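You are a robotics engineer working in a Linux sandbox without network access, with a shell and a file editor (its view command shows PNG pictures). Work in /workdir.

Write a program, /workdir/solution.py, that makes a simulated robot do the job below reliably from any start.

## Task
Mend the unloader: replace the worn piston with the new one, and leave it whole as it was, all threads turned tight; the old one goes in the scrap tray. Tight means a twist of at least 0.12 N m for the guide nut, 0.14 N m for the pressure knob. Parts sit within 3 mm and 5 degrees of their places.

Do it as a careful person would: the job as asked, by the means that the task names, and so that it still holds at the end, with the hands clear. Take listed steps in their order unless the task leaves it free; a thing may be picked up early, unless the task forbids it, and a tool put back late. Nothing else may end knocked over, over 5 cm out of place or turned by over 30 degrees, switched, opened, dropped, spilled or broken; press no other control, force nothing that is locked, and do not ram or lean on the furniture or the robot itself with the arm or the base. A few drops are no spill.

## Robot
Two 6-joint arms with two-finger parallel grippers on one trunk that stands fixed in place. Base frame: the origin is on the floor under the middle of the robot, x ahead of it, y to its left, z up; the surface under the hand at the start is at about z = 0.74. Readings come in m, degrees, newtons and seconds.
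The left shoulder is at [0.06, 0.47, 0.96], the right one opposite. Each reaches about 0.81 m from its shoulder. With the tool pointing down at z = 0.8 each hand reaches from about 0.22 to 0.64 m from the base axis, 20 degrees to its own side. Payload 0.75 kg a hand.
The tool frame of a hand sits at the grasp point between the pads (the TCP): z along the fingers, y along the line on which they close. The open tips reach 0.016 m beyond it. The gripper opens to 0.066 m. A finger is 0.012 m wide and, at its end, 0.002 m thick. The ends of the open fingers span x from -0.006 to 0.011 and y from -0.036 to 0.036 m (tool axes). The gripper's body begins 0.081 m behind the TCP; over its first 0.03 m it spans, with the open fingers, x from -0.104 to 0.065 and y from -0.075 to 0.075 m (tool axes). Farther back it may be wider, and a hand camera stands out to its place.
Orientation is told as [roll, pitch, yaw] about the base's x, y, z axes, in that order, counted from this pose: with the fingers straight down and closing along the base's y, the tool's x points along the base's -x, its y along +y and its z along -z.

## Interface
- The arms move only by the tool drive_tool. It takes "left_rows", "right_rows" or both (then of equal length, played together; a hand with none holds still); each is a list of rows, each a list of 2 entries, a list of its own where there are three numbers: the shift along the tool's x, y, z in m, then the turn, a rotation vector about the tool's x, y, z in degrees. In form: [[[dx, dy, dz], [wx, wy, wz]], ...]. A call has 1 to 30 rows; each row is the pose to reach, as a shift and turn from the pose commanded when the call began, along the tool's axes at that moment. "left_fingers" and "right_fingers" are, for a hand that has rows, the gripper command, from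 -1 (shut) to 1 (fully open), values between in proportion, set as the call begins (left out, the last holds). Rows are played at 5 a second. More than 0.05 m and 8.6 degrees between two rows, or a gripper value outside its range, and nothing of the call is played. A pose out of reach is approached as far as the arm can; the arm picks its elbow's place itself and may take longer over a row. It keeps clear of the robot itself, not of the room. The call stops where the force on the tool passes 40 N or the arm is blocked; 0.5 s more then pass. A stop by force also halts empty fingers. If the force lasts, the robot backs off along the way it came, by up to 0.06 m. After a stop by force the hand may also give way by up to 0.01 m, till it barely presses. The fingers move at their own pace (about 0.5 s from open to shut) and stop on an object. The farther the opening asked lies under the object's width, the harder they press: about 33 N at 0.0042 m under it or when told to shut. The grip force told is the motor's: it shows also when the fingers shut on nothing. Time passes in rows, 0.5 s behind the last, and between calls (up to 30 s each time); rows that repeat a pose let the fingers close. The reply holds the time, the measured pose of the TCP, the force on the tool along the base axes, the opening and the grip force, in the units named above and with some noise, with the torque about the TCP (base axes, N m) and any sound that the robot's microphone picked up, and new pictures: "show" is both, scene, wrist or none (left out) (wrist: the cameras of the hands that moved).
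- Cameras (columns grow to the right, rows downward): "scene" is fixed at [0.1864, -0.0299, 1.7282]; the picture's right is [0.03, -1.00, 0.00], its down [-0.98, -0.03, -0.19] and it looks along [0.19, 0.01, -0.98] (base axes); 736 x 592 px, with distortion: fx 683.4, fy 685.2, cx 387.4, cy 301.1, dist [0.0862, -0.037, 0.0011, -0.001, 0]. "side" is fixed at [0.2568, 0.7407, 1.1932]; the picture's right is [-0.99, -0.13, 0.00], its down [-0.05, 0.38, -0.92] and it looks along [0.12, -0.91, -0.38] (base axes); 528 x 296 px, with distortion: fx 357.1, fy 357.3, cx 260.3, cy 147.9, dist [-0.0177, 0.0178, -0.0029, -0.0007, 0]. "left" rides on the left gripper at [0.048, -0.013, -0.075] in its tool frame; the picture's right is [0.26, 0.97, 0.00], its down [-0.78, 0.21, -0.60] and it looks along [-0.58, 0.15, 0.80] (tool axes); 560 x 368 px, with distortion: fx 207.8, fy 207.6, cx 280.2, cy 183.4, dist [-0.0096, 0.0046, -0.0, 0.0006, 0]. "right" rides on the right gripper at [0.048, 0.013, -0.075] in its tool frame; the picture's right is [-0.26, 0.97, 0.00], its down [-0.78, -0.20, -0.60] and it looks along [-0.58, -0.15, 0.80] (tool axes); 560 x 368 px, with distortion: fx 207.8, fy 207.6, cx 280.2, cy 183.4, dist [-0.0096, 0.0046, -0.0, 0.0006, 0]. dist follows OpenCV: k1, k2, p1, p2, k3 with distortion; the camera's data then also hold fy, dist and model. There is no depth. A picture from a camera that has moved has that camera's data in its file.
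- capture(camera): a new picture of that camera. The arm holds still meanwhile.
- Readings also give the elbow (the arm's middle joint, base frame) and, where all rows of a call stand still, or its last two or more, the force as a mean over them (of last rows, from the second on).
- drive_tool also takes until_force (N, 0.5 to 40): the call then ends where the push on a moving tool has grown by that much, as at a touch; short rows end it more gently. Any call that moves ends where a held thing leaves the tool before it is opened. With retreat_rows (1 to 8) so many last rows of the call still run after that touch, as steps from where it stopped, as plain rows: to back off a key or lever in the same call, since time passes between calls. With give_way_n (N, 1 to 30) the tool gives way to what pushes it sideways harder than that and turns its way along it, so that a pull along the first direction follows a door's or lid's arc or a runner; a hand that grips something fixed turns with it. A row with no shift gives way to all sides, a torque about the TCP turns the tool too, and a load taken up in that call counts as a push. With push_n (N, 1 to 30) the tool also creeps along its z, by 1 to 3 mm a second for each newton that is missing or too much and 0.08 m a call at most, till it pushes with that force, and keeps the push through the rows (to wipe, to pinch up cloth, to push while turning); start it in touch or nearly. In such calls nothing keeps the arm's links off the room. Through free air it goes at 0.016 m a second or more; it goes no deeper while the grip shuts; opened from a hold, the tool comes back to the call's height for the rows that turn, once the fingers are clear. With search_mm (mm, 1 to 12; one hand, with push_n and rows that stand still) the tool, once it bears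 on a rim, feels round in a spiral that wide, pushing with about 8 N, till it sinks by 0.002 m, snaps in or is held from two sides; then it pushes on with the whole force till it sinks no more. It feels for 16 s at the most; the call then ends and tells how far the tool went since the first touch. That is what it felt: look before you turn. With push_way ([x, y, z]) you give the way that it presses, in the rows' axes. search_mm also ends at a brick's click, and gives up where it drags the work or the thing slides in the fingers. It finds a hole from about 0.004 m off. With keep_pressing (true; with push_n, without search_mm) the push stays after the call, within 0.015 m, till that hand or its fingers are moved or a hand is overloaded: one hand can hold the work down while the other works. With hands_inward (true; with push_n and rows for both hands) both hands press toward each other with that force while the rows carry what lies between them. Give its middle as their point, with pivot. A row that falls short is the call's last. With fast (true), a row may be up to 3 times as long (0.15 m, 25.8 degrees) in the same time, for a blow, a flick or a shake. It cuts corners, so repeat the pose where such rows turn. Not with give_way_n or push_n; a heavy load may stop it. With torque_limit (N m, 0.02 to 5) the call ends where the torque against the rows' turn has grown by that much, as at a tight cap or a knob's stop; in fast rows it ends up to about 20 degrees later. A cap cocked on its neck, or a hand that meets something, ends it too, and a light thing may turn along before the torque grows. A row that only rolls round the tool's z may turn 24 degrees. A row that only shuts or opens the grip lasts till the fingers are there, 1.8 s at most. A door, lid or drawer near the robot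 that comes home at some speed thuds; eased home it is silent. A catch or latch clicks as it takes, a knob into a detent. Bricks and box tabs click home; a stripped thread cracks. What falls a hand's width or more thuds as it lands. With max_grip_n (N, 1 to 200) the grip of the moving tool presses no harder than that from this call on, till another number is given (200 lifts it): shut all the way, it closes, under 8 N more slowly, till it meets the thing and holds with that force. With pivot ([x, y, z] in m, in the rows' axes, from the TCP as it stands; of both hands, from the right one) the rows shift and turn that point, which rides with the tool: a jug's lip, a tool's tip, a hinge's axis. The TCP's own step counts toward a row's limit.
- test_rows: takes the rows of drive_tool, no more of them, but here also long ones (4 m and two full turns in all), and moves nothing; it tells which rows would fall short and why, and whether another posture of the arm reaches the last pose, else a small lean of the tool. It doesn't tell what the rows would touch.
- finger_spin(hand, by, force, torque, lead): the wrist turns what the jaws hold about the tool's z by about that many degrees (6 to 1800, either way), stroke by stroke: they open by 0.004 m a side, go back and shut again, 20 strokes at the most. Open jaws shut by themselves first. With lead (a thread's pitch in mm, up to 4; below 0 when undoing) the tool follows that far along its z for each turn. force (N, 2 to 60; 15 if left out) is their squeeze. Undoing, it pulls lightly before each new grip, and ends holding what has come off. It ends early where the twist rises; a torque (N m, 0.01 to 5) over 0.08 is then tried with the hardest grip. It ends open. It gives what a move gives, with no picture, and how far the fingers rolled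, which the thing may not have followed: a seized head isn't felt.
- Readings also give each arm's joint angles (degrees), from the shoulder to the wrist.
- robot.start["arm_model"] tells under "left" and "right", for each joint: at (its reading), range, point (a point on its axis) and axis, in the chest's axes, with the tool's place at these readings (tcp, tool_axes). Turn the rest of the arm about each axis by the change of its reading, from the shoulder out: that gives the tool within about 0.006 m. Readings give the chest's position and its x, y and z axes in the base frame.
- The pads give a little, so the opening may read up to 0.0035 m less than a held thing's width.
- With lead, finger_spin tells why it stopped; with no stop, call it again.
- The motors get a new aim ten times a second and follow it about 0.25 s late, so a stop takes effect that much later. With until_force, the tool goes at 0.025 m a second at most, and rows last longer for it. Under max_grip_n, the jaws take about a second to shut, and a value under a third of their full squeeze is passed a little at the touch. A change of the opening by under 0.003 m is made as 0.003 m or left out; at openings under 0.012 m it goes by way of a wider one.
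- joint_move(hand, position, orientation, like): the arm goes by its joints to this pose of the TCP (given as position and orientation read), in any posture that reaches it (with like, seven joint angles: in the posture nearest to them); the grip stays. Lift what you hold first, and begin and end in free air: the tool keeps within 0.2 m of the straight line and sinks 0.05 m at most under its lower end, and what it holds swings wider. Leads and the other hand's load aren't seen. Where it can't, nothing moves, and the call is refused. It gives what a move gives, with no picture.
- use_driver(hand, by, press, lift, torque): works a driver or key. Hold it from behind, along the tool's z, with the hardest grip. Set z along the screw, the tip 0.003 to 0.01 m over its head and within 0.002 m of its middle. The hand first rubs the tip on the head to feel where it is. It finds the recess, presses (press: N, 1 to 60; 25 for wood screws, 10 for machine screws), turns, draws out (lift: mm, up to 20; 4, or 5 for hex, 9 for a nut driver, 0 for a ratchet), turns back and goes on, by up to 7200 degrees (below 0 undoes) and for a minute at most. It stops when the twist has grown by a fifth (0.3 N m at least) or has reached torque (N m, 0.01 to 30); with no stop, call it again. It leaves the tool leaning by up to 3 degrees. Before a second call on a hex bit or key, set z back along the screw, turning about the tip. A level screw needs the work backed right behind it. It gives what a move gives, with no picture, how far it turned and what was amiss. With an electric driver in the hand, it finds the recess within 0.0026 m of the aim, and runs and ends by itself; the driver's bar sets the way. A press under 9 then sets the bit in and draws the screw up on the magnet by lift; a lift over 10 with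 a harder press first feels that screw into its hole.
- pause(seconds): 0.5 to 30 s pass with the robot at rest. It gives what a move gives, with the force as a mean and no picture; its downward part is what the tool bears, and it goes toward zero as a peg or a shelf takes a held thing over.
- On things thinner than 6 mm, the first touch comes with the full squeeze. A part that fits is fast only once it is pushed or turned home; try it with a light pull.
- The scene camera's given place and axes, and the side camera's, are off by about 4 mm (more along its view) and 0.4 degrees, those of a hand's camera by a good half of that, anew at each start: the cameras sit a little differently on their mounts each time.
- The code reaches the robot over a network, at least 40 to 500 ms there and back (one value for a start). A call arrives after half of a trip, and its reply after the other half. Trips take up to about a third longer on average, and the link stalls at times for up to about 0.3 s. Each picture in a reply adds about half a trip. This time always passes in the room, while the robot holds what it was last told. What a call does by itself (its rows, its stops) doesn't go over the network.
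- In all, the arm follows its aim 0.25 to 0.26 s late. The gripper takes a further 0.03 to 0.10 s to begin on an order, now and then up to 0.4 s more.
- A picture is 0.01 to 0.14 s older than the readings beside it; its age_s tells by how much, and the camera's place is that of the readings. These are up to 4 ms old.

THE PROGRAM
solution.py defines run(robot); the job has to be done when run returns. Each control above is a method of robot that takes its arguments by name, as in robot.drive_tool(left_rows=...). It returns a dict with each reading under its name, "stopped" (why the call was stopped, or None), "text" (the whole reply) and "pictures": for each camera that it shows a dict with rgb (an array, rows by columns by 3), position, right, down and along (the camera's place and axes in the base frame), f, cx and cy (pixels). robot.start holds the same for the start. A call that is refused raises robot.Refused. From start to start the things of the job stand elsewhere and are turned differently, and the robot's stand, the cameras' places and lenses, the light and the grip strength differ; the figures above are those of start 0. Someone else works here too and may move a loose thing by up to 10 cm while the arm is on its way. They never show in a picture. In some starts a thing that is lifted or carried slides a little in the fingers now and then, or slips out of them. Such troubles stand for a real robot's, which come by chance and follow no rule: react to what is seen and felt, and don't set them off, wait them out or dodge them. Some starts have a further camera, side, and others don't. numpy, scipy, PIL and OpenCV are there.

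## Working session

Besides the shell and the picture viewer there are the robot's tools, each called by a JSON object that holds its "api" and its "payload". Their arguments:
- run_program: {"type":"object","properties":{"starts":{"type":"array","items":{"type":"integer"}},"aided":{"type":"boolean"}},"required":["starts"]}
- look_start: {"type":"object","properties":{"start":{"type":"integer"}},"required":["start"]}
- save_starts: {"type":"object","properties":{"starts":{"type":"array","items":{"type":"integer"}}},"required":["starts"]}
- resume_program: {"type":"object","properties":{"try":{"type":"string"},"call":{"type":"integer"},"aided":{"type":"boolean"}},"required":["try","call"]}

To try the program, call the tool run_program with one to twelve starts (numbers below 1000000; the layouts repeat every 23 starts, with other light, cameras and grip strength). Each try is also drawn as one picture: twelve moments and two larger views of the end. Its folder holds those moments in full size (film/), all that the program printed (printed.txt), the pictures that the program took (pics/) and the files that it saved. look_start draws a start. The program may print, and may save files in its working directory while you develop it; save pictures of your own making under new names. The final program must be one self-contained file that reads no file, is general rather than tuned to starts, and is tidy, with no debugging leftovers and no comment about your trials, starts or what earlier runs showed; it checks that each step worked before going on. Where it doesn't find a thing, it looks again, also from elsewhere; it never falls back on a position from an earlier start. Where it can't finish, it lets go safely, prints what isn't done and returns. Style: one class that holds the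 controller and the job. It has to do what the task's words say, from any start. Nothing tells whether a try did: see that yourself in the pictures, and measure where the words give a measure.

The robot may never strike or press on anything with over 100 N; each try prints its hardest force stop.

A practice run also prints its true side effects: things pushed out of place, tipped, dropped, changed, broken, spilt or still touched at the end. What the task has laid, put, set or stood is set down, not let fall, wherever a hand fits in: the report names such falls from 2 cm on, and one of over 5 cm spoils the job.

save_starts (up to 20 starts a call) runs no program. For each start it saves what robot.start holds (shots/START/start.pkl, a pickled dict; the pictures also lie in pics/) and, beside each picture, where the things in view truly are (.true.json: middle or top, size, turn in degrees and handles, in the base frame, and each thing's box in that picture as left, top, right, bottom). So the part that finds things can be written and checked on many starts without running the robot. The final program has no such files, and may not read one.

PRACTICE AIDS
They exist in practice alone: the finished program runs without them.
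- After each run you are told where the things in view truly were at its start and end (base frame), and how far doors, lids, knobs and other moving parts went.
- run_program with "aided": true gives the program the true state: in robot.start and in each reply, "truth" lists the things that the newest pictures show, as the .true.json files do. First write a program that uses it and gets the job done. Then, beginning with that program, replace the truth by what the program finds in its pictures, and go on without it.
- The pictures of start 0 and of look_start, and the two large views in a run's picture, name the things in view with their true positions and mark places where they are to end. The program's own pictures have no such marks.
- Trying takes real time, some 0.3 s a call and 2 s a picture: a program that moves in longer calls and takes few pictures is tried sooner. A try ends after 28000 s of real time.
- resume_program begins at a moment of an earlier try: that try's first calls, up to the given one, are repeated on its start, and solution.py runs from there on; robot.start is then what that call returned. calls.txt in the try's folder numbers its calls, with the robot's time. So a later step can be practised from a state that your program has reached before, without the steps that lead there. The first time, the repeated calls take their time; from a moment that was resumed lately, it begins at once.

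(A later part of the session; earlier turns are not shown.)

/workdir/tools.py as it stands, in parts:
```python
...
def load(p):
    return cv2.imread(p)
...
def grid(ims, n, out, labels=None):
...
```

```bash
cd /workdir; ls; wc -l core.py dev.py solution.py tools.py; cat core.py
```

```text
__pycache__
core.py
dev.py
kin.py
pics
runs
shots
solution.py
start0
t1.py
t2.py
t3.py
t4.py
t5.py
t6.py
t7.py
tools.py
trk.py
v
views.pkl
views2.pkl
  444 core.py
   32 dev.py
   22 solution.py
   50 tools.py
  548 total
from types import SimpleNamespace as Record

import cv2
import numpy as np
from scipy.ndimage import gaussian_filter1d, map_coordinates
from scipy.spatial import ConvexHull
from scipy.spatial.transform import Rotation

inv, norm = np.linalg.inv, np.linalg.norm
MM, DEG = 0.001, np.pi / 180
HANDS = ("left", "right")
TABLE = 0.74
DOWN = np.diag([-1.0, 1.0, -1.0])
JOINTS = [0, 1, 3, 4, 5, 6]


def spin(vector):
    return cv2.Rodrigues(np.asarray(vector, float))[0]


def frame(place=(0, 0, 0), axes=np.eye(3)):
    pose = np.eye(4)
    pose[:3, :3], pose[:3, 3] = axes, place
    return pose


def nudge(x):
    return frame(x[:3], spin(x[3:6]))


def carry(pose, points):
    return np.asarray(points) @ pose[:3, :3].T + pose[:3, 3]


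def gap(goal, pose):
    turn = Rotation.from_matrix(goal[:3, :3] @ pose[:3, :3].T).as_rotvec()
    return np.r_[goal[:3, 3] - pose[:3, 3], turn]


def shifted(pose, step):
    return frame(pose[:3, 3] + step[:3], pose[:3, :3] if len(step) == 3 else spin(step[3:]) @ pose[:3, :3])


def squared(axes):
    u, _, v = np.linalg.svd(np.array(axes, float).T)
    return u @ v


def pointing(place, yaw, lean=0.0):
    return frame(place, spin([0, 0, yaw]) @ spin([0, -lean, 0]) @ DOWN)


def solid(corners, tone, edged=True):
    corners = np.asarray(corners, float)
    hull = ConvexHull(corners)
    planes, face = np.unique(np.round(hull.equations, 7) + 0.0, axis=0, return_inverse=True)
    edges = [(tri[k - 1], tri[k - 2], face[i], face[near[k]])
             for i, (tri, near) in enumerate(zip(hull.simplices, hull.neighbors))
             for k in range(3) if near[k] > i and face[i] != face[near[k]]]
    return Record(corners=corners, planes=planes, edges=np.array(edges), tone=tone, edged=edged)


def block(xs, ys, zs, tone, edged=True):
    return solid([[x * MM, y * MM, z * MM] for x in xs for y in ys for z in zs], tone, edged)


def lathe(profile, tone, edged=True, sides=32, pose=np.eye(4)):
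    a = np.arange(sides) * 2 * np.pi / sides
    rings = [np.c_[r * np.cos(a), r * np.sin(a), np.full(sides, z)] for r, z in profile]
    return solid(carry(pose, np.concatenate(rings) * MM), tone, edged)


def placed(solids, pose, edged=True):
    out = []
    for s in solids:
        normals = s.planes[:, :3] @ pose[:3, :3].T
        out.append(Record(corners=carry(pose, s.corners), planes=np.c_[normals, s.planes[:, 3] - normals @ pose[:3, 3]],
                          edges=s.edges, tone=s.tone, edged=s.edged and edged))
    return out


PORTS = frame((0, 0, 26), spin([np.pi / 2, 0, 0]))
PORTS[:3, 3] *= MM
VALVE = [block((-52, 52), (-65, 65), (0, 8), "dark"),
         block((19.5, 32.8), (-29.8, 29.8), (8, 33.7), "blue"),
         block((-32.8, -19.5), (-29.8, 29.8), (8, 33.7), "blue"),
         block((-19.4, 19.4), (-22.2, 22.2), (8, 39.3), "brass"),
         lathe([(12.4, -33.3), (12.4, 33.3)], "brass", True, 6, PORTS),
         lathe([(7.5, -47.4), (7.5, 47.4)], "brass", True, 16, PORTS),
         lathe([(20, 30), (20, 52)], "brass", False),
         block((-39, 39), (-8, 8), (13, 29), "light", False)]
VALVE += [lathe([(7.2, 8), (7.2, 13.9)], "light", True, 12, frame((x * MM, y * MM, 0)))
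          for x in (-40.8, 40.8) for y in (-53.8, 53.8)]
KNOB = [lathe([(19.9, 0), (19.9, 26)], "red"), lathe([(20.6, 26), (20.6, 61.7), (16.3, 66)], "red")]
EDGE_BIAS = {"dark": -0.45, "blue": -0.5, "brass": -0.1, "red": 0.1, "light": -1.05}


def finger_solids(opening, tone, margin=0.0, length=20):
    out = []
    for side in (1, -1):
        rings = []
        for z in (16.3 + margin, -length):
            t = (16.3 - z) / 36.3
            xs = (8.7 + 7.3 * t + margin, -1.1 - 12.7 * t - margin)
            ys = (3.4 * t - margin, 1.8 + 15.7 * t + margin)
            rings += [[x * MM, side * (opening / 2 + y * MM) - 0.5 * MM, z * MM] for x in xs for y in ys]
        out.append(solid(rings, tone, margin == 0))
    return out


def make_view(picture):
    rgb = picture["rgb"].astype(np.float32)
    light = rgb.mean(2)
    plain = (light > 50) & (light < 240) & (np.ptp(rgb, axis=2) < 0.3 * light)
    colour = rgb / np.median(rgb[plain] / light[plain][:, None], 0) / np.median(light[plain])
    r, g, b = np.moveaxis(colour, 2, 0)
    grey = colour.mean(2)
    tones = {"dark": -grey, "tip": -grey, "light": grey, "blue": 2 * (b - r), "brass": 1.5 * (g - b),
             "red": 1.5 * (r - 2 * g + b).clip(0)}
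    lens = np.array([[picture["f"], 0, picture["cx"]], [0, picture.get("fy", picture["f"]), picture["cy"]], [0, 0, 1]])
    pose = frame(picture["position"], squared([picture["right"], picture["down"], picture["along"]]))
    return Record(pose=pose, lens=lens, dist=np.array(picture.get("dist", [0] * 5), float), rgb=picture["rgb"],
                  colour=colour, tones=tones, cover=[])


def project(view, points):
    x, y = (points[:, :2] / np.maximum(points[:, 2:], 1e-4)).T
    k1, k2, p1, p2, k3 = view.dist
    q = np.minimum(x * x + y * y, 4)
    s = 1 + q * (k1 + q * (k2 + q * k3))
    bent = np.c_[x * s + 2 * p1 * x * y + p2 * (q + 2 * x * x), y * s + p1 * (q + 2 * y * y) + 2 * p2 * x * y]
    return bent * np.diag(view.lens)[:2] + view.lens[:2, 2]


def rays(view, pixels):
    flat = cv2.undistortPoints(np.asarray(pixels, float).reshape(-1, 1, 2), view.lens, view.dist)[:, 0]
    return np.c_[flat, np.ones(len(flat))]


def first_hit(solids, ways):
    nearest, which = np.full(len(ways), np.inf), np.full(len(ways), -1)
    for i, s in enumerate(solids):
        slope = ways @ s.planes[:, :3].T
        slope[np.abs(slope) < 1e-12] = 1e-12
        reach = -s.planes[:, 3] / slope
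        enter, leave = np.where(slope < 0, reach, 0).max(1), np.where(slope > 0, reach, np.inf).min(1)
        hit = (enter < leave) & (enter < nearest)
        nearest[hit], which[hit] = enter[hit], i
    return which


def outline(view, solids, spacing=2.0):
    parts = [np.zeros((0, 8))]
    for i, s in enumerate(solids):
        if not s.edged or s.corners[:, 2].min() < 0.005:
            continue
        front = s.planes[:, 3] > 0
        rim = s.edges[front[s.edges[:, 2]] != front[s.edges[:, 3]]]
        a, b = s.corners[rim[:, 0]], s.corners[rim[:, 1]]
        length = norm(project(view, a) - project(view, b), axis=1).clip(1e-6, 900)
        run = np.cumsum(length)
        stops = np.arange(spacing / 2, length.sum(), spacing)
        k = np.searchsorted(run, stops).clip(0, len(run) - 1)
        points = b[k] + (a[k] - b[k]) * ((run[k] - stops) / length[k])[:, None]
        pixels = project(view, points)
        normal = (project(view, points + 1e-3 * (b[k] - a[k])) - pixels)[:, ::-1] * [1, -1]
        normal /= norm(normal, axis=1)[:, None] + 1e-15
        normal *= np.sign(np.sum(normal * (pixels - project(view, s.corners.mean(0)[None])), 1))[:, None]
        parts.append(np.c_[np.full(len(k), i), points, pixels, normal])
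    found = np.concatenate(parts)
    found = found[((found[:, 4:6] > 3) & (found[:, 4:6] < np.array(view.rgb.shape[1::-1]) - 4)).all(1)]
    tones = np.array([s.tone for s in solids] + ["table"])
    own = tones[found[:, 0].astype(int)]
    if len(found):
        inside, outside = (first_hit(solids, rays(view, found[:, 4:6] + d * found[:, 6:8])) for d in (-1.5, 2.0))
        clear = ((inside == found[:, 0]) & (tones[outside] != own) & (tones[outside] != "finger")
                 & ((own != "dark") | (outside < 0)))
        found, own = found[clear], own[clear]
    return Record(points=found[:, 1:4], pixels=found[:, 4:6], normals=found[:, 6:8], tones=own)


def seek_edges(view, rim, reach):
    steps = np.arange(-reach - 2, reach + 2.01, 0.5)
    track = rim.pixels[:, None] + steps[None, :, None] * rim.normals[:, None]
    profile = np.zeros(track.shape[:2])
    for tone in set(rim.tones):
        own = rim.tones == tone
        profile[own] = map_coordinates(view.tones[tone], [track[own][..., 1], track[own][..., 0]], order=1, mode="nearest")
    fall = -2 * gaussian_filter1d(profile, 1.4, axis=1, order=1, mode="nearest")
    inner = fall[:, 4:-4]
    peak = (inner >= fall[:, 3:-5]) & (inner >= fall[:, 5:-3])
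    merit = (np.minimum(inner, 0.08) + 0.2 * inner) * np.exp(-0.5 * (steps[4:-4] / reach) ** 2)
    k = np.where(peak, merit, -1).argmax(1) + 4
    row = np.arange(len(k))
    a, b, c = fall[row, k - 1], fall[row, k], fall[row, k + 1]
    offset = steps[k] + np.clip(0.25 * (a - c) / np.minimum(a - 2 * b + c, -1e-9), -0.5, 0.5)
    bias = np.array([EDGE_BIAS.get(tone, 0.0) for tone in rim.tones])
    return offset - bias, peak[row, k - 4] * np.clip((b - 0.015) / 0.05, 0, 1)


def fit(views, model, pose, spread, reaches=(6, 4, 2.5, 2), start=np.zeros(6)):
    """pose @ nudge(x)"""
    prior, x = np.diag(1 / np.square(spread)), np.array(start, float)
    for reach in reaches:
        seen = []
        for view in views:
            to_camera = inv(view.pose) @ pose @ nudge(x)
            rim = outline(view, placed(model, to_camera) + view.cover)
            if len(rim.points):
                offset, weight = seek_edges(view, rim, reach)
                seen.append((view, rim, carry(inv(to_camera), rim.points), offset, weight))
        if not seen:
            return Record(pose=pose, x=x, count=0, share=0.0, information=prior, seen=[])

        def misses(x):
            return np.concatenate([
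                np.sum((project(view, carry(inv(view.pose) @ pose @ nudge(x), points)) - rim.pixels) * rim.normals, 1) - offset
                for view, rim, points, offset, _ in seen])

        trust = np.concatenate([s[4] for s in seen])
        for _ in range(4):
            miss = misses(x)
            slope = np.stack([(misses(x + 1e-6 * e) - miss) / 1e-6 for e in np.eye(6)], 1)
            weight = trust / (1 + (3 * miss / reach) ** 2) ** 2
            information = slope.T @ (slope * weight[:, None]) + prior
            x = x - np.linalg.solve(information, slope.T @ (weight * miss) + prior @ x)
    good = (np.abs(misses(x)) < 1) & (trust > 0.3)
    return Record(pose=pose @ nudge(x), x=x, count=int(good.sum()), share=good.mean(), information=information, seen=seen, good=good)


def best_shifts(view, model, pose, motions, count, apart):
    """motions: n x 4 x 4 in camera frame"""
    rim = outline(view, placed(model, inv(view.pose) @ pose) + view.cover, 3.0)
    score = np.zeros(len(motions))
    height, width = view.rgb.shape[:2]
    for tone in set(rim.tones):
        own = rim.tones == tone
        down, across = np.gradient(cv2.GaussianBlur(view.tones[tone], (0, 0), 1.8))
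        points = np.einsum("kij,nj->kni", motions[:, :3, :3], rim.points[own]) + motions[:, None, :3, 3]
        u, v = project(view, points.reshape(-1, 3)).round().astype(int).T.reshape(2, len(motions), -1)
        x, y = u.clip(0, width - 1), v.clip(0, height - 1)
        fall = -(across[y, x] * rim.normals[own, 0] + down[y, x] * rim.normals[own, 1])
        fall /= np.hypot(across[y, x], down[y, x]) + 0.02
        score += (np.sign(fall) * fall ** 2 * (x == u) * (y == v)).sum(1)
    centre = carry(inv(view.pose), pose[:3, 3])
    where = project(view, motions[:, :3, :3] @ centre + motions[:, :3, 3])
    best = []
    for _ in range(count):
        k = score.argmax()
        best.append(view.pose @ motions[k] @ inv(view.pose) @ pose)
        score[norm(where - where[k], axis=1) < apart] = -np.inf
    return best


def pans(span, step):
    grid = np.arange(-span, span + 1e-9, step)
    return np.array([frame(axes=spin([a, b, 0])) for a in grid for b in grid])


# error vector: joint zeros 0:6, camera mount 6:12, base 12:18, sag 18:21
ERROR_SPREAD = np.r_[[0.8 * DEG] * 3, [2.5 * DEG] * 3, [2.5 * MM] * 3, [0.25 * DEG] * 3,
                     [10 * MM] * 2, 3 * MM, [0.3 * DEG] * 2, 1 * DEG, [0.4 * DEG] * 3]


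def make_arm(start, hand):
    model = start["arm_model"][hand]
    chest = frame(start["chest position"], squared(start["chest axes"]))
    axes = np.array(model["axis"])[JOINTS] @ chest[:3, :3].T
    return Record(zero=np.radians(model["at"])[JOINTS], limits=np.radians(model["range"])[JOINTS],
                  points=carry(chest, model["point"])[JOINTS], axes=axes / norm(axes, axis=1)[:, None],
                  tool=chest @ frame(model["tcp"], squared(model["tool_axes"])),
                  error=np.zeros(len(ERROR_SPREAD)), slack=np.zeros(6), sightings=[], mount=None, fingers=None)


def chain(arm, angles):
    pose, points, axes = np.eye(4), [], []
    for point, axis, turn in zip(arm.points, arm.axes, angles - arm.zero):
        points.append(carry(pose, point))
        axes.append(pose[:3, :3] @ axis)
        rotation = spin(axis * turn)
        pose = pose @ frame(point - rotation @ point, rotation)
    pose = pose @ arm.tool
    axes = np.array(axes)
    return pose, np.r_[np.cross(axes, pose[:3, 3] - points).T, axes.T]


def true_chain(arm, angles, error=None):
    error = arm.error if error is None else error
    lever = chain(arm, angles)[1][2]
    bent = angles + error[:6]
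    bent[[1, 2, 4]] += error[18:21] * lever[[1, 2, 4]] / [0.55, 0.3, 0.2]
    pose, slope = chain(arm, bent)
    base = frame(arm.points[1]) @ nudge(error[12:18]) @ frame(-arm.points[1])
    return base @ pose, slope


def solve(arm, goal, angles, kinematics=true_chain):
    angles = angles.copy()
    low, high = (arm.limits + np.array([[3, -3], [3, -3], [6, -3], [3, -3], [3, -3], [3, -3]]) * DEG).T
    for _ in range(40):
        pose, slope = kinematics(arm, angles)
        miss = gap(goal, pose)
        if np.abs(miss).max() < 2e-6:
            break
        step = np.linalg.solve(slope.T @ slope + 1e-6 * np.eye(6), slope.T @ miss)
        angles = np.clip(angles + step / max(1, np.abs(step).max() / 0.3), low, high)
    return angles, np.abs(miss).max() < 1e-4


def camera_pose(arm, angles, error=None):
    error = arm.error if error is None else error
    return true_chain(arm, angles, error)[0] @ nudge(error[6:12]) @ arm.mount


def recalibrate(arm, valve):
    def misses(error):
        out = [error / ERROR_SPREAD]
        if arm.fingers:
            out.append(arm.fingers[1] @ (error[6:12] - arm.fingers[0]))
        for angles, seen, weight in arm.sightings:
            miss = weight @ gap(inv(seen) @ inv(camera_pose(arm, angles, error)) @ valve, np.eye(4))
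            out.append(miss / (1 + miss @ miss / 30) ** 0.25)
        return np.concatenate(out)

    for _ in range(4):
        miss = misses(arm.error)
        slope = np.stack([(misses(arm.error + 1e-3 * e) - miss) / 1e-3 for e in np.diag(ERROR_SPREAD)], 1)
        arm.error = arm.error - ERROR_SPREAD * np.linalg.lstsq(slope, miss, rcond=None)[0]


def whitener(covariance):
    return inv(np.linalg.cholesky(covariance))


class Base:
    def __init__(self, robot):
        self.robot, self.now = robot, robot.start
        self.arms = {hand: make_arm(robot.start, hand) for hand in HANDS}
        for hand, arm in self.arms.items():
            arm.mount = inv(self.reading(hand)) @ make_view(robot.start["pictures"][hand]).pose

    def call(self, name, **arguments):
        reply = getattr(self.robot, name)(**arguments)
        if "left_position" in reply:
            self.now = reply
        return reply

    def reading(self, hand):
        axes = Rotation.from_euler("xyz", self.now[hand + "_orientation"], degrees=True).as_matrix()
        return frame(self.now[hand + "_position"], axes @ DOWN)

    def angles(self, hand):
        told = np.radians(self.now[hand + "_joint angles"])[JOINTS]
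        pose, slope = chain(self.arms[hand], told)
        weight = np.r_[[1 / (0.1 * MM)] * 3, [1 / (0.05 * DEG)] * 3]
        rows = np.r_[slope * weight[:, None], np.eye(6) / (0.06 * DEG)]
        return told + np.linalg.lstsq(rows, np.r_[gap(self.reading(hand), pose) * weight, np.zeros(6)], rcond=None)[0]

    def pose(self, hand):
        return true_chain(self.arms[hand], self.angles(hand))[0]

    def band(self, hand, angles):
        lever = abs(chain(self.arms[hand], angles)[1][2, 1])
        return np.array([0.15, 0.15 + 1.3 * lever, 0.45, 0.22, 0.22, 0.15]) * DEG

    def play(self, hand, poses, grip=None, push=0.0, **options):
        arm, before = self.arms[hand], self.angles(hand)
        origin = chain(arm, before + arm.slack)[0]
        angles, slack, rows = before, arm.slack, []
        for pose in poses:
            target = solve(arm, pose, angles)[0]
            band = self.band(hand, target)
            slack = np.clip(slack + (target - angles) / (0.12 * DEG) * band, -band, band)
            angles = target
            step = gap(inv(origin) @ chain(arm, angles + slack)[0], np.eye(4))
            rows.append([step[:3].tolist(), np.degrees(step[3:]).tolist()])
        if grip is not None:
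            options[hand + "_fingers"] = float(np.clip(grip / 0.033 - 1, -1, 1))
        reply = self.call("drive_tool", **{hand + "_rows": rows}, **options)
        arm.slack = slack + angles - self.angles(hand)
        arm.slack = np.clip(arm.slack, -band, band)
        return reply

    def line(self, start, goal, pace=0.03, turn=7 * DEG):
        way = gap(goal, start)
        count = max(norm(way[:3]) / pace, norm(way[3:]) / turn)
        if count <= 1:
            return [goal]
        count = int(np.ceil(count)) + 1
        parts = np.r_[0.5, np.ones(count - 2), 0.5].cumsum() / (count - 1)
        return [shifted(start, way * part) for part in parts]

    def move(self, hand, goal, pace=0.03, **options):
        poses = self.line(self.pose(hand), goal, pace)
        for k in range(0, len(poses), 30):
            reply = self.play(hand, poses[k:k + 30], **options)
        return reply

    def settle(self, hand, goal, within=0.6 * MM, tries=8):
        for k in range(tries):
            miss = gap(goal, self.pose(hand))
            if norm(miss[:2]) < within and abs(miss[2]) < 2 * within and norm(miss[3:]) < within * 15:
                break
            self.move(hand, goal)
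        return k

    def look(self, camera):
        picture = self.call("capture", camera=camera)["pictures"][camera]
        return self.view_of(camera, picture)

    def view_of(self, camera, picture):
        view = make_view(picture)
        if camera in HANDS:
            arm = self.arms[camera]
            view.angles = solve(arm, view.pose @ inv(arm.mount), self.angles(camera), chain)[0]
            view.pose = camera_pose(arm, view.angles)
            view.tool = true_chain(arm, view.angles)[0]
            view.opening = self.now[camera + "_opening"]
            view.cover = placed(finger_solids(view.opening, "finger", 1.2, 50), inv(view.pose) @ view.tool)
        return view

    def calibrate_mount(self, hand, view):
        arm = self.arms[hand]
        view = Record(**{**vars(view), "pose": arm.mount, "cover": []})
        model = finger_solids(view.opening, "tip", 0, 14)
        grid = np.arange(-8, 8.1, 0.5) * MM
        slides = np.array([frame((a, b, 0)) for a in grid for b in grid])
        fits = [fit([view], model, np.eye(4), ERROR_SPREAD[6:12], start=gap(guess, np.eye(4)))
                for guess in best_shifts(view, model, np.eye(4), slides, 2, 4)]
        found = max(fits, key=lambda f: f.count)
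        arm.fingers = (-found.x, whitener(inv(found.information) + np.diag(np.square([0.3 * MM] * 3 + [0.2 * DEG] * 3))))
        recalibrate(arm, np.eye(4))
        return found

    def calibrate(self, hand, view, model):
        arm = self.arms[hand]
        span = 0.16 if not arm.sightings else 0.06
        guesses = best_shifts(view, model, self.valve, pans(span, 0.008), 2, 6)
        found = max((fit([view], model, guess, [0.02] * 3 + [0.1] * 3) for guess in guesses), key=lambda f: f.count)
        if found.count > 80 and found.share > 0.6:
            noise = inv(found.information) + np.diag(np.square([0.3 * MM] * 3 + [0.15 * DEG] * 3))
            arm.sightings.append((view.angles, inv(view.pose) @ found.pose, whitener(noise)))
            recalibrate(arm, self.valve)
        return found
```

```bash
cd /workdir; cat dev.py; echo -----; cat solution.py; echo -----; cat tools.py; ls runs runs/006_start0 runs/006_start0/pics; cat runs/006_start0/calls.txt | cut -c1-220
```

```text
import sys, pickle, os, time
import numpy as np, cv2
from core import *
np.set_printoptions(precision=2,suppress=True,linewidth=200)
class Dev(Base):
    def __init__(s,robot,state=None):
        s.f=open('dev.txt','w',buffering=1); s.n=0; s.calls=[]; s.np=0
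        if state:
            d=pickle.load(open(state,'rb')); s.__dict__.update(d); s.robot=robot; s.now=robot.start
        else: super().__init__(robot)
    def log(s,*a): print(f'[{s.n} {s.now["time"]:.0f}s]',*a,file=s.f)
    def call(s,name,**k):
        r=super().call(name,**k); s.n+=1
        if 'truth' in r and r['truth']: s.truth=r['truth']
        extra=[l for l in r['text'].split('\n') if not l.startswith(('left_','right_','time','chest','taken','left joints','right joints'))]
        if extra: s.log(name,{a:b for a,b in k.items() if 'rows' not in a},'>>',' | '.join(extra))
        return r
    def save(s,name):
        pickle.dump({k:v for k,v in s.__dict__.items() if k not in('robot','f','now','calls')},open(f'state_{name}.pkl','wb')); s.log('saved',name)
    def where(s,h,tag=''):
        T=s.pose(h); z=T[:3,2]
        s.log(tag,'tcp',(T[:3,3]-s.valve[:3,3])*1000,'tilt',np.degrees(z[:2]),'yaw %.0f'%np.degrees(np.arctan2(-T[0,1],T[1,1])),'open %.1f'%(s.now[h+'_opening']*1000),'grip',s.now[h+'_grip_force'],'F',s.now[h+'_wrist_force'],'M',s.now[h+'_wrist_torque'],'elbow %.0f'%s.now[h+'_joint angles'][3])
    def things(s,*names):
        for t in s.truth:
            if 'centre' in t and t['name'] not in ('brush strip','leaflet','scrap tray','piston collar'): s.log('   ',t['name'],(np.array(t['centre'])-s.valve[:3,3])*1000,t['size'],'yaw',t['yaw'],'tilt',t['tilt'],t['foot_top_z'])
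    def draw(s,found,name,z=3):
        k=0
        for i,(view,rim,pts,off,w) in enumerate(found.seen):
            im=cv2.resize(view.rgb[...,::-1],None,fx=z,fy=z,interpolation=cv2.INTER_CUBIC)
            for p,ok in zip(project(view,carry(inv(view.pose)@found.pose,pts)),found.good[k:]):
                cv2.circle(im,tuple(((p+.5)*z-.5).round().astype(int)),1,(0,255,0) if ok else (0,0,255),-1)
            k+=len(pts); cv2.imwrite(f'{name}_{i}.jpg',im)
-----
import sys; sys.path.insert(0,'/workdir')
from dev import *
def run(robot):
    s=Dev(robot)
    k=np.array([t for t in robot.start['truth'] if t['name']=='pressure knob'][0]['centre']); k[2]=TABLE
    s.valve=frame(k); h='right' if k[1]<0 else 'left'; sg=1 if h=='right' else -1
    for hh in HANDS:
        f=s.calibrate_mount(hh,s.view_of(hh,robot.start['pictures'][hh])); s.log(hh,f.x*1000,f.count,f.share)
    s.move('left',pointing([.25,.35,1.0],0)); s.move('right',pointing([.25,-.35,1.0],0))
    M=VALVE+placed(KNOB,frame((0,0,.052)))
    for yaw,back,z,lean in ((40,.06,.18,0),(90,.05,.16,5),(0,.05,.16,5),(45,.08,.12,10),(45,0.0,.15,0)):
        a=np.radians(yaw*sg); G=pointing(k+[-back*np.cos(a),-back*np.sin(a),z],a,lean*DEG)
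        s.move(h,G); n=s.settle(h,G,2*MM); f=s.calibrate(h,s.look(h),M); s.log('cal',n,f.count,round(f.share,2),gap(f.pose,s.valve)*([1000]*3+[57.3]*3))
    e=s.arms[h].error; s.log(np.degrees(e[:6]),e[6:9]*1000,e[12:15]*1000,np.degrees(e[15:]))
    G=pointing(k+[0,0,.15],45*DEG*sg); s.log(s.settle(h,G)); s.where(h)
    G=pointing(k+[0,0,.10],45*DEG*sg); s.move(h,G,0.01); s.where(h)
    for i in range(4): s.move(h,G); s.where(h)
    s.look(h); s.save('a')
    for i in range(6):
        r=s.call('finger_spin',hand=h,by=-360,force=20,lead=-2.0); s.where(h); s.look(h); s.look('side'); s.things(); s.log(r['text'])
        if s.now[h+'_opening']<0.043: break
    s.save('b')
-----
import numpy as np, cv2, json, pickle, glob, os
def load(p):
    return cv2.imread(p)
def crop(p, box, s, out, interp=cv2.INTER_CUBIC):
    im=cv2.imread(p) if isinstance(p,str) else p
    x0,y0,x1,y1=box
    c=im[max(0,y0):y1,max(0,x0):x1]
    c=cv2.resize(c,None,fx=s,fy=s,interpolation=interp)
    if out: cv2.imwrite(out,c)
    return c
def grid(ims, n, out, labels=None):
    h=max(i.shape[0] for i in ims); w=max(i.shape[1] for i in ims)
    rows=(len(ims)+n-1)//n
    G=np.zeros((rows*h,n*w,3),np.uint8)
    for k,i in enumerate(ims):
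        r,c=divmod(k,n)
        G[r*h:r*h+i.shape[0],c*w:c*w+i.shape[1]]=i
        if labels: cv2.putText(G,str(labels[k]),(c*w+4,r*h+16),cv2.FONT_HERSHEY_SIMPLEX,0.55,(0,255,255),2)
    cv2.imwrite(out,G)
from scipy.spatial.transform import Rotation as Rot
np.set_printoptions(precision=4,suppress=True,linewidth=200)
R0=np.diag([-1.,1,-1])
class Cam:
    def __init__(s,p):
        s.p=np.array(p['position'],float); R=np.array([p['right'],p['down'],p['along']],float).T
        u,_,v=np.linalg.svd(R); s.R=u@v
        s.K=np.array([[p['f'],0,p['cx']],[0,p.get('fy',p['f']),p['cy']],[0,0,1.]]); s.d=np.array(p.get('dist',[0]*5),float)
        s.rgb=p.get('rgb')
    def proj(s,X):
        X=(np.asarray(X,float).reshape(-1,3)-s.p)@s.R
        return cv2.projectPoints(X,np.zeros(3),np.zeros(3),s.K,s.d)[0][:,0]
    def ray(s,uv):
        n=cv2.undistortPoints(np.asarray(uv,float).reshape(-1,1,2),s.K,s.d)[:,0]
        return np.c_[n,np.ones(len(n))]@s.R.T
    def at(s,uv,z):
        r=s.ray(uv); return s.p+r*((z-s.p[2])/r[:,2])[:,None]
    def ortho(s,c,z,half,res=0.0004):
        g=np.arange(-half,half,res); Y,X=np.meshgrid(-g,-g)
        P=np.stack([X+c[0],Y+c[1],np.full_like(X,z)],-1)
        uv=s.proj(P).reshape(len(g),len(g),2).astype(np.float32)
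        return cv2.remap(s.rgb,uv[...,0],uv[...,1],cv2.INTER_CUBIC)
def start(i): return pickle.load(open(f'/workdir/shots/{i}/start.pkl','rb'))
def truth(i):
    T={}
    for f in glob.glob(f'/workdir/shots/{i}/pics/*.true.json'):
        for t in json.load(open(f))['things']:
            if 'centre' in t: T[t['name']]=t
    return T
def pic(f):
    p=json.load(open(f[:-4]+'.json')); p['rgb']=cv2.imread(f)[...,::-1].copy(); return p
runs:
003_start0
004_start0
004_start1
004_start16
004_start17
005_start0
005_start16
006_start0

runs/006_start0:
calls.txt
dev.txt
film
film.png
pics
printed.txt
solution.py
state_a.pkl
state_b.pkl

runs/006_start0/pics:
000_left.json
000_left.png
000_right.json
000_right.png
000_scene.json
000_scene.png
000_side.json
000_side.png
007_right.json
007_right.png
009_right.json
009_right.png
012_right.json
012_right.png
014_right.json
014_right.png
016_right.json
016_right.png
033_right.json
033_right.png
036_right.json
036_right.png
037_side.json
037_side.png
040_right.json
040_right.png
041_side.json
041_side.png
044_right.json
044_right.png
045_side.json
045_side.png
048_right.json
048_right.png
049_side.json
049_side.png
052_right.json
052_right.png
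053_side.json
053_side.png
1 2.9 s drive_tool
2 5.0 s drive_tool
3 7.8 s drive_tool
4 8.6 s drive_tool
5 9.5 s drive_tool
6 9.6 s capture
7 12.4 s drive_tool
8 12.5 s capture
9 16.2 s drive_tool
10 16.4 s capture
11 19.0 s drive_tool
12 19.1 s capture
13 20.9 s drive_tool
14 21.1 s capture
15 22.4 s drive_tool
16 23.2 s drive_tool
17 24.0 s drive_tool
18 24.9 s drive_tool
19 25.7 s drive_tool
20 26.5 s drive_tool
21 27.4 s drive_tool
22 28.2 s drive_tool
23 30.0 s drive_tool
24 30.8 s drive_tool
25 31.6 s drive_tool
26 32.5 s drive_tool
27 33.3 s drive_tool
28 33.4 s capture
29 110.3 s finger_spin
30 110.4 s capture
31 110.6 s capture
32 173.4 s finger_spin
33 173.6 s capture
34 173.8 s capture
35 249.6 s finger_spin
36 249.7 s capture
37 250.1 s capture
38 321.4 s finger_spin
39 321.5 s capture
40 321.7 s capture
41 356.8 s finger_spin
42 356.9 s capture
43 357.1 s capture
```

```bash
cd /workdir; cat runs/006_start0/dev.txt | cut -c1-400; python -c "
from tools import *
import glob
fs=['033','036','040','044','048','052']
grid([load(f'runs/006_start0/pics/{f}_right.png') for f in fs],3,'v/a.png',fs)
"
```

```text
[0 0s] left [ 4.47 -1.16 -4.16  0.67 -0.18  0.  ] 167 0.6185185185185185
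[0 0s] right [ 3.61  0.74 -2.43  0.33  0.9  -0.31] 134 0.5075757575757576
[6 10s] cal 2 409 0.91 [  1.35 -11.27  -1.75  -2.56   0.02   0.47]
[8 12s] cal 0 493 0.9 [ 0.71 -8.76 -1.38 -1.1  -0.19  0.47]
[10 16s] cal 0 486 0.9 [ 1.69 -3.84 -0.3  -0.8  -0.26  0.25]
[12 19s] cal 0 405 0.86 [ 0.02 -0.4  -1.   -0.16  0.07 -0.03]
[14 21s] cal 0 533 0.91 [-0.23  0.43 -0.91  0.08 -0.3   0.09]
[14 21s] [-0.03 -0.08 -0.25  1.44 -1.44  0.11] [-3.79 -0.96  2.41] [-2.5  -3.52  0.24] [ 0.23  0.17 -0.02 -0.19 -0.08  0.2 ]
[22 28s] 7
[22 28s]  tcp [  0.2   -0.04 148.22] tilt [-0.19 -0.15] yaw 45 open 66.0 grip 0.1 F [-10.5, -11.6, -1.0] M [0.15, -0.13, -0.06] elbow 50
[23 30s]  tcp [-0.41 -0.69 98.36] tilt [-0.24 -0.51] yaw 45 open 66.0 grip 0.0 F [2.9, 0.9, 4.0] M [-0.1, 0.19, -0.03] elbow 55
[24 31s]  tcp [-1.23 -0.62 94.39] tilt [-0.21 -0.34] yaw 45 open 66.0 grip 0.0 F [5.7, 6.3, -3.2] M [0.12, -0.17, 0.02] elbow 56
[25 32s]  tcp [-0.2   0.67 99.65] tilt [-0.15  0.14] yaw 45 open 66.0 grip 0.1 F [-0.3, 0.0, -5.2] M [0.11, -0.2, -0.01] elbow 55
[26 32s]  tcp [  0.78   0.35 101.25] tilt [0.2  0.08] yaw 45 open 66.0 grip 0.0 F [9.0, 8.9, -3.2] M [0.03, 0.09, -0.01] elbow 55
[27 33s]  tcp [  0.91   0.37 100.85] tilt [0.26 0.14] yaw 45 open 66.0 grip 0.1 F [8.0, 8.1, -0.3] M [-0.06, 0.02, 0.0] elbow 55
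[28 33s] saved a
[29 110s] finger_spin {'hand': 'right', 'by': -360, 'force': 20, 'lead': -2.0} >> fingers rolled: -303.0 | strokes: 5
[29 110s]  tcp [ 2.2   1.18 98.65] tilt [0.87 1.02] yaw -165 open 66.0 grip 0.0 F [1.3, 1.3, 0.3] M [0.04, 0.03, 0.02] elbow 57
[31 110s]     new piston [-108.  -80.   32.] [0.017, 0.017, 0.064] yaw -164.0 tilt 0 [0.74, 0.804]
[31 110s]     pressure knob [ 0.  0. 86.] [0.041, 0.041, 0.066] yaw -148.0 tilt 0 [0.793, 0.859]
[31 110s] time: 110.3
left_position: [0.2487, 0.3523, 0.9993]
left_orientation: [-0.5, -0.2, -0.1]
left_wrist_force: [0.2, -0.1, -0.7]
left_mean force: [0.03, -0.17, -0.11]
left_wrist_torque: [0.0, -0.03, 0.0]
left_opening: 0.066
left_grip_force: 0.1
left_joint angles: [31.7, -25.1, 0.0, 126.2, 0.4, 78.4, 31.5]
left_elbow: [-0.0019, 0.509, 1.2569]
right_position: [0.4445, -0.0728, 0.8382]
right_orientation: [1.5, 0.6, -164.1]
right_wrist_force: [1.3, 1.3, 0.3]
right_mean force: [0.65, 0.77, -0.13]
right_wrist_torque: [0.04, 0.03, 0.02]
right_opening: 0.066
right_grip_force: 0.0
right_joint angles: [46.5, 48.2, 0.0, 56.8, -1.7, 75.2, -149.0]
right_elbow: [0.241, -0.2791, 1.1149]
chest position: [-0.0001, 0.0002, 0.9601]
chest axes: [[1.0, 0.0, 0.0], [0.0, 1.0, 0.0], [0.0, 0.0, 1.0]]
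fingers rolled: -303.0
strokes: 5
[32 173s] finger_spin {'hand': 'right', 'by': -360, 'force': 20, 'lead': -2.0} >> fingers rolled: -77.0 | strokes: 3
[32 173s]  tcp [ 2.93  0.95 76.54] tilt [1.24 0.31] yaw -165 open 66.0 grip 0.1 F [-2.8, -3.8, 0.6] M [0.14, -0.14, 0.0] elbow 57
[34 173s]     new piston [-108.  -80.   32.] [0.017, 0.017, 0.064] yaw -164.0 tilt 0 [0.74, 0.804]
[34 173s]     pressure knob [ 0.  0. 87.] [0.041, 0.041, 0.066] yaw -66.0 tilt 0 [0.794, 0.86]
[34 173s] time: 173.4
left_position: [0.2486, 0.3523, 0.9994]
left_orientation: [-0.5, -0.3, -0.1]
left_wrist_force: [-0.3, -0.4, -0.1]
left_mean force: [-0.11, 0.04, -0.14]
left_wrist_torque: [0.01, 0.06, 0.01]
left_opening: 0.066
left_grip_force: 0.0
left_joint angles: [31.7, -25.1, 0.0, 126.2, 0.4, 78.4, 31.4]
left_elbow: [-0.003, 0.5093, 1.2571]
right_position: [0.4452, -0.0732, 0.8162]
right_orientation: [2.2, 0.9, -164.7]
right_wrist_force: [-2.8, -3.8, 0.6]
right_mean force: [-1.83, -1.8, 2.13]
right_wrist_torque: [0.14, -0.14, 0.0]
right_opening: 0.066
right_grip_force: 0.1
right_joint angles: [46.7, 50.2, 0.0, 57.4, -2.5, 72.8, -147.9]
right_elbow: [0.2441, -0.275, 1.106]
chest position: [-0.0001, 0.0002, 0.9601]
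chest axes: [[1.0, 0.0, 0.0], [0.0, 1.0, 0.0], [0.0, 0.0, 1.0]]
fingers rolled: -77.0
strokes: 3
[35 250s] finger_spin {'hand': 'right', 'by': -360, 'force': 20, 'lead': -2.0} >> fingers rolled: -167.0 | strokes: 4
[35 250s]  tcp [ 1.83  1.26 61.59] tilt [ 1.01 -0.3 ] yaw -167 open 66.0 grip 0.0 F [0.2, 0.2, -1.3] M [-0.03, 0.01, 0.03] elbow 57
[37 250s]     new piston [-108.  -80.   32.] [0.017, 0.017, 0.064] yaw -164.0 tilt 0 [0.74, 0.804]
[37 250s]     pressure knob [ 0.  0. 87.] [0.041, 0.041, 0.066] yaw 99.0 tilt 0 [0.794, 0.86]
[37 250s] time: 249.6
left_position: [0.2486, 0.3523, 0.9994]
left_orientation: [-0.5, -0.3, -0.1]
left_wrist_force: [1.0, -0.8, -0.1]
left_mean force: [0.16, -0.13, 0.04]
left_wrist_torque: [0.02, -0.02, 0.02]
left_opening: 0.066
left_grip_force: 0.1
left_joint angles: [31.7, -25.1, 0.0, 126.2, 0.4, 78.4, 31.4]
left_elbow: [-0.003, 0.5093, 1.2571]
right_position: [0.4442, -0.0729, 0.8013]
right_orientation: [2.7, 0.6, -166.8]
right_wrist_force: [0.2, 0.2, -1.3]
right_mean force: [0.34, -0.21, -0.14]
right_wrist_torque: [-0.03, 0.01, 0.03]
right_opening: 0.066
right_grip_force: 0.0
right_joint angles: [46.9, 51.8, 0.0, 57.3, -2.8, 72.0, -145.5]
right_elbow: [0.246, -0.271, 1.099]
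chest position: [-0.0001, 0.0002, 0.9601]
chest axes: [[1.0, 0.0, 0.0], [0.0, 1.0, 0.0], [0.0, 0.0, 1.0]]
fingers rolled: -167.0
strokes: 4
[38 321s] finger_spin {'hand': 'right', 'by': -360, 'force': 20, 'lead': -2.0} >> fingers rolled: -23.0 | strokes: 3
[38 321s]  tcp [ 4.05  0.83 51.35] tilt [1.3  0.28] yaw -146 open 66.0 grip 0.1 F [-2.2, -3.0, 1.8] M [0.08, -0.11, 0.01] elbow 58
[40 321s]     new piston [-108.  -80.   32.] [0.017, 0.017, 0.064] yaw -164.0 tilt 0 [0.74, 0.804]
[40 321s]     pressure knob [ 0.  0. 88.] [0.041, 0.041, 0.066] yaw 129.0 tilt 0 [0.795, 0.861]
[40 321s] time: 321.4
left_position: [0.2486, 0.3523, 0.9994]
left_orientation: [-0.5, -0.3, -0.1]
left_wrist_force: [-1.2, -0.5, 0.3]
left_mean force: [0.09, -0.07, -0.03]
left_wrist_torque: [-0.04, 0.0, -0.01]
left_opening: 0.066
left_grip_force: 0.1
left_joint angles: [31.7, -25.1, 0.0, 126.2, 0.4, 78.4, 31.4]
left_elbow: [-0.003, 0.5093, 1.2571]
right_position: [0.4464, -0.0733, 0.791]
right_orientation: [2.4, 0.1, -145.6]
right_wrist_force: [-2.2, -3.0, 1.8]
right_mean force: [-3.16, -3.64, 1.08]
right_wrist_torque: [0.08, -0.11, 0.01]
right_opening: 0.066
right_grip_force: 0.1
right_joint angles: [46.6, 52.4, 0.0, 58.1, -2.6, 69.9, -166.9]
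right_elbow: [0.2481, -0.271, 1.0962]
chest position: [-0.0001, 0.0002, 0.9601]
chest axes: [[1.0, 0.0, 0.0], [0.0, 1.0, 0.0], [0.0, 0.0, 1.0]]
fingers rolled: -23.0
strokes: 3
[41 357s] finger_spin {'hand': 'right', 'by': -360, 'force': 20, 'lead': -2.0} >> fingers rolled: 0.0 | strokes: 0 | stopped: the grip shut on nothing
[41 357s]  tcp [ 2.63 -1.86 55.26] tilt [ 1.38 -0.45] yaw 135 open 38.6 grip 19.7 F [-3.1, -3.5, 3.5] M [0.13, -0.13, 0.02] elbow 58
[43 357s]     new piston [-108.  -80.   32.] [0.017, 0.017, 0.064] yaw -164.0 tilt 0 [0.74, 0.804]
[43 357s]     pressure knob [ 0.  0. 88.] [0.041, 0.041, 0.066] yaw 129.0 tilt 0 [0.795, 0.861]
[43 357s] time: 356.8
left_position: [0.2486, 0.3523, 0.9994]
left_orientation: [-0.5, -0.3, -0.1]
left_wrist_force: [-0.1, -0.7, 0.8]
left_mean force: [0.09, 0.01, -0.21]
left_wrist_torque: [0.01, -0.01, -0.01]
left_opening: 0.066
left_grip_force: 0.0
left_joint angles: [31.6, -25.1, 0.0, 126.2, 0.4, 78.4, 31.4]
left_elbow: [-0.003, 0.5093, 1.2571]
right_position: [0.445, -0.076, 0.795]
right_orientation: [0.8, 3.0, 135.2]
right_wrist_force: [-3.1, -3.5, 3.5]
right_mean force: [-1.78, -1.48, 4.27]
right_wrist_torque: [0.13, -0.13, 0.02]
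right_opening: 0.0386
right_grip_force: 19.7
right_joint angles: [46.7, 51.8, 0.0, 58.5, -3.2, 70.6, -87.4]
right_elbow: [0.2471, -0.2709, 1.0991]
chest position: [-0.0002, 0.0001, 0.9601]
chest axes: [[1.0, 0.0, 0.0001], [0.0, 1.0, 0.0001], [-0.0001, -0.0001, 1.0]]
fingers rolled: 0.0
strokes: 0
stopped: the grip shut on nothing
[43 357s] saved b
```

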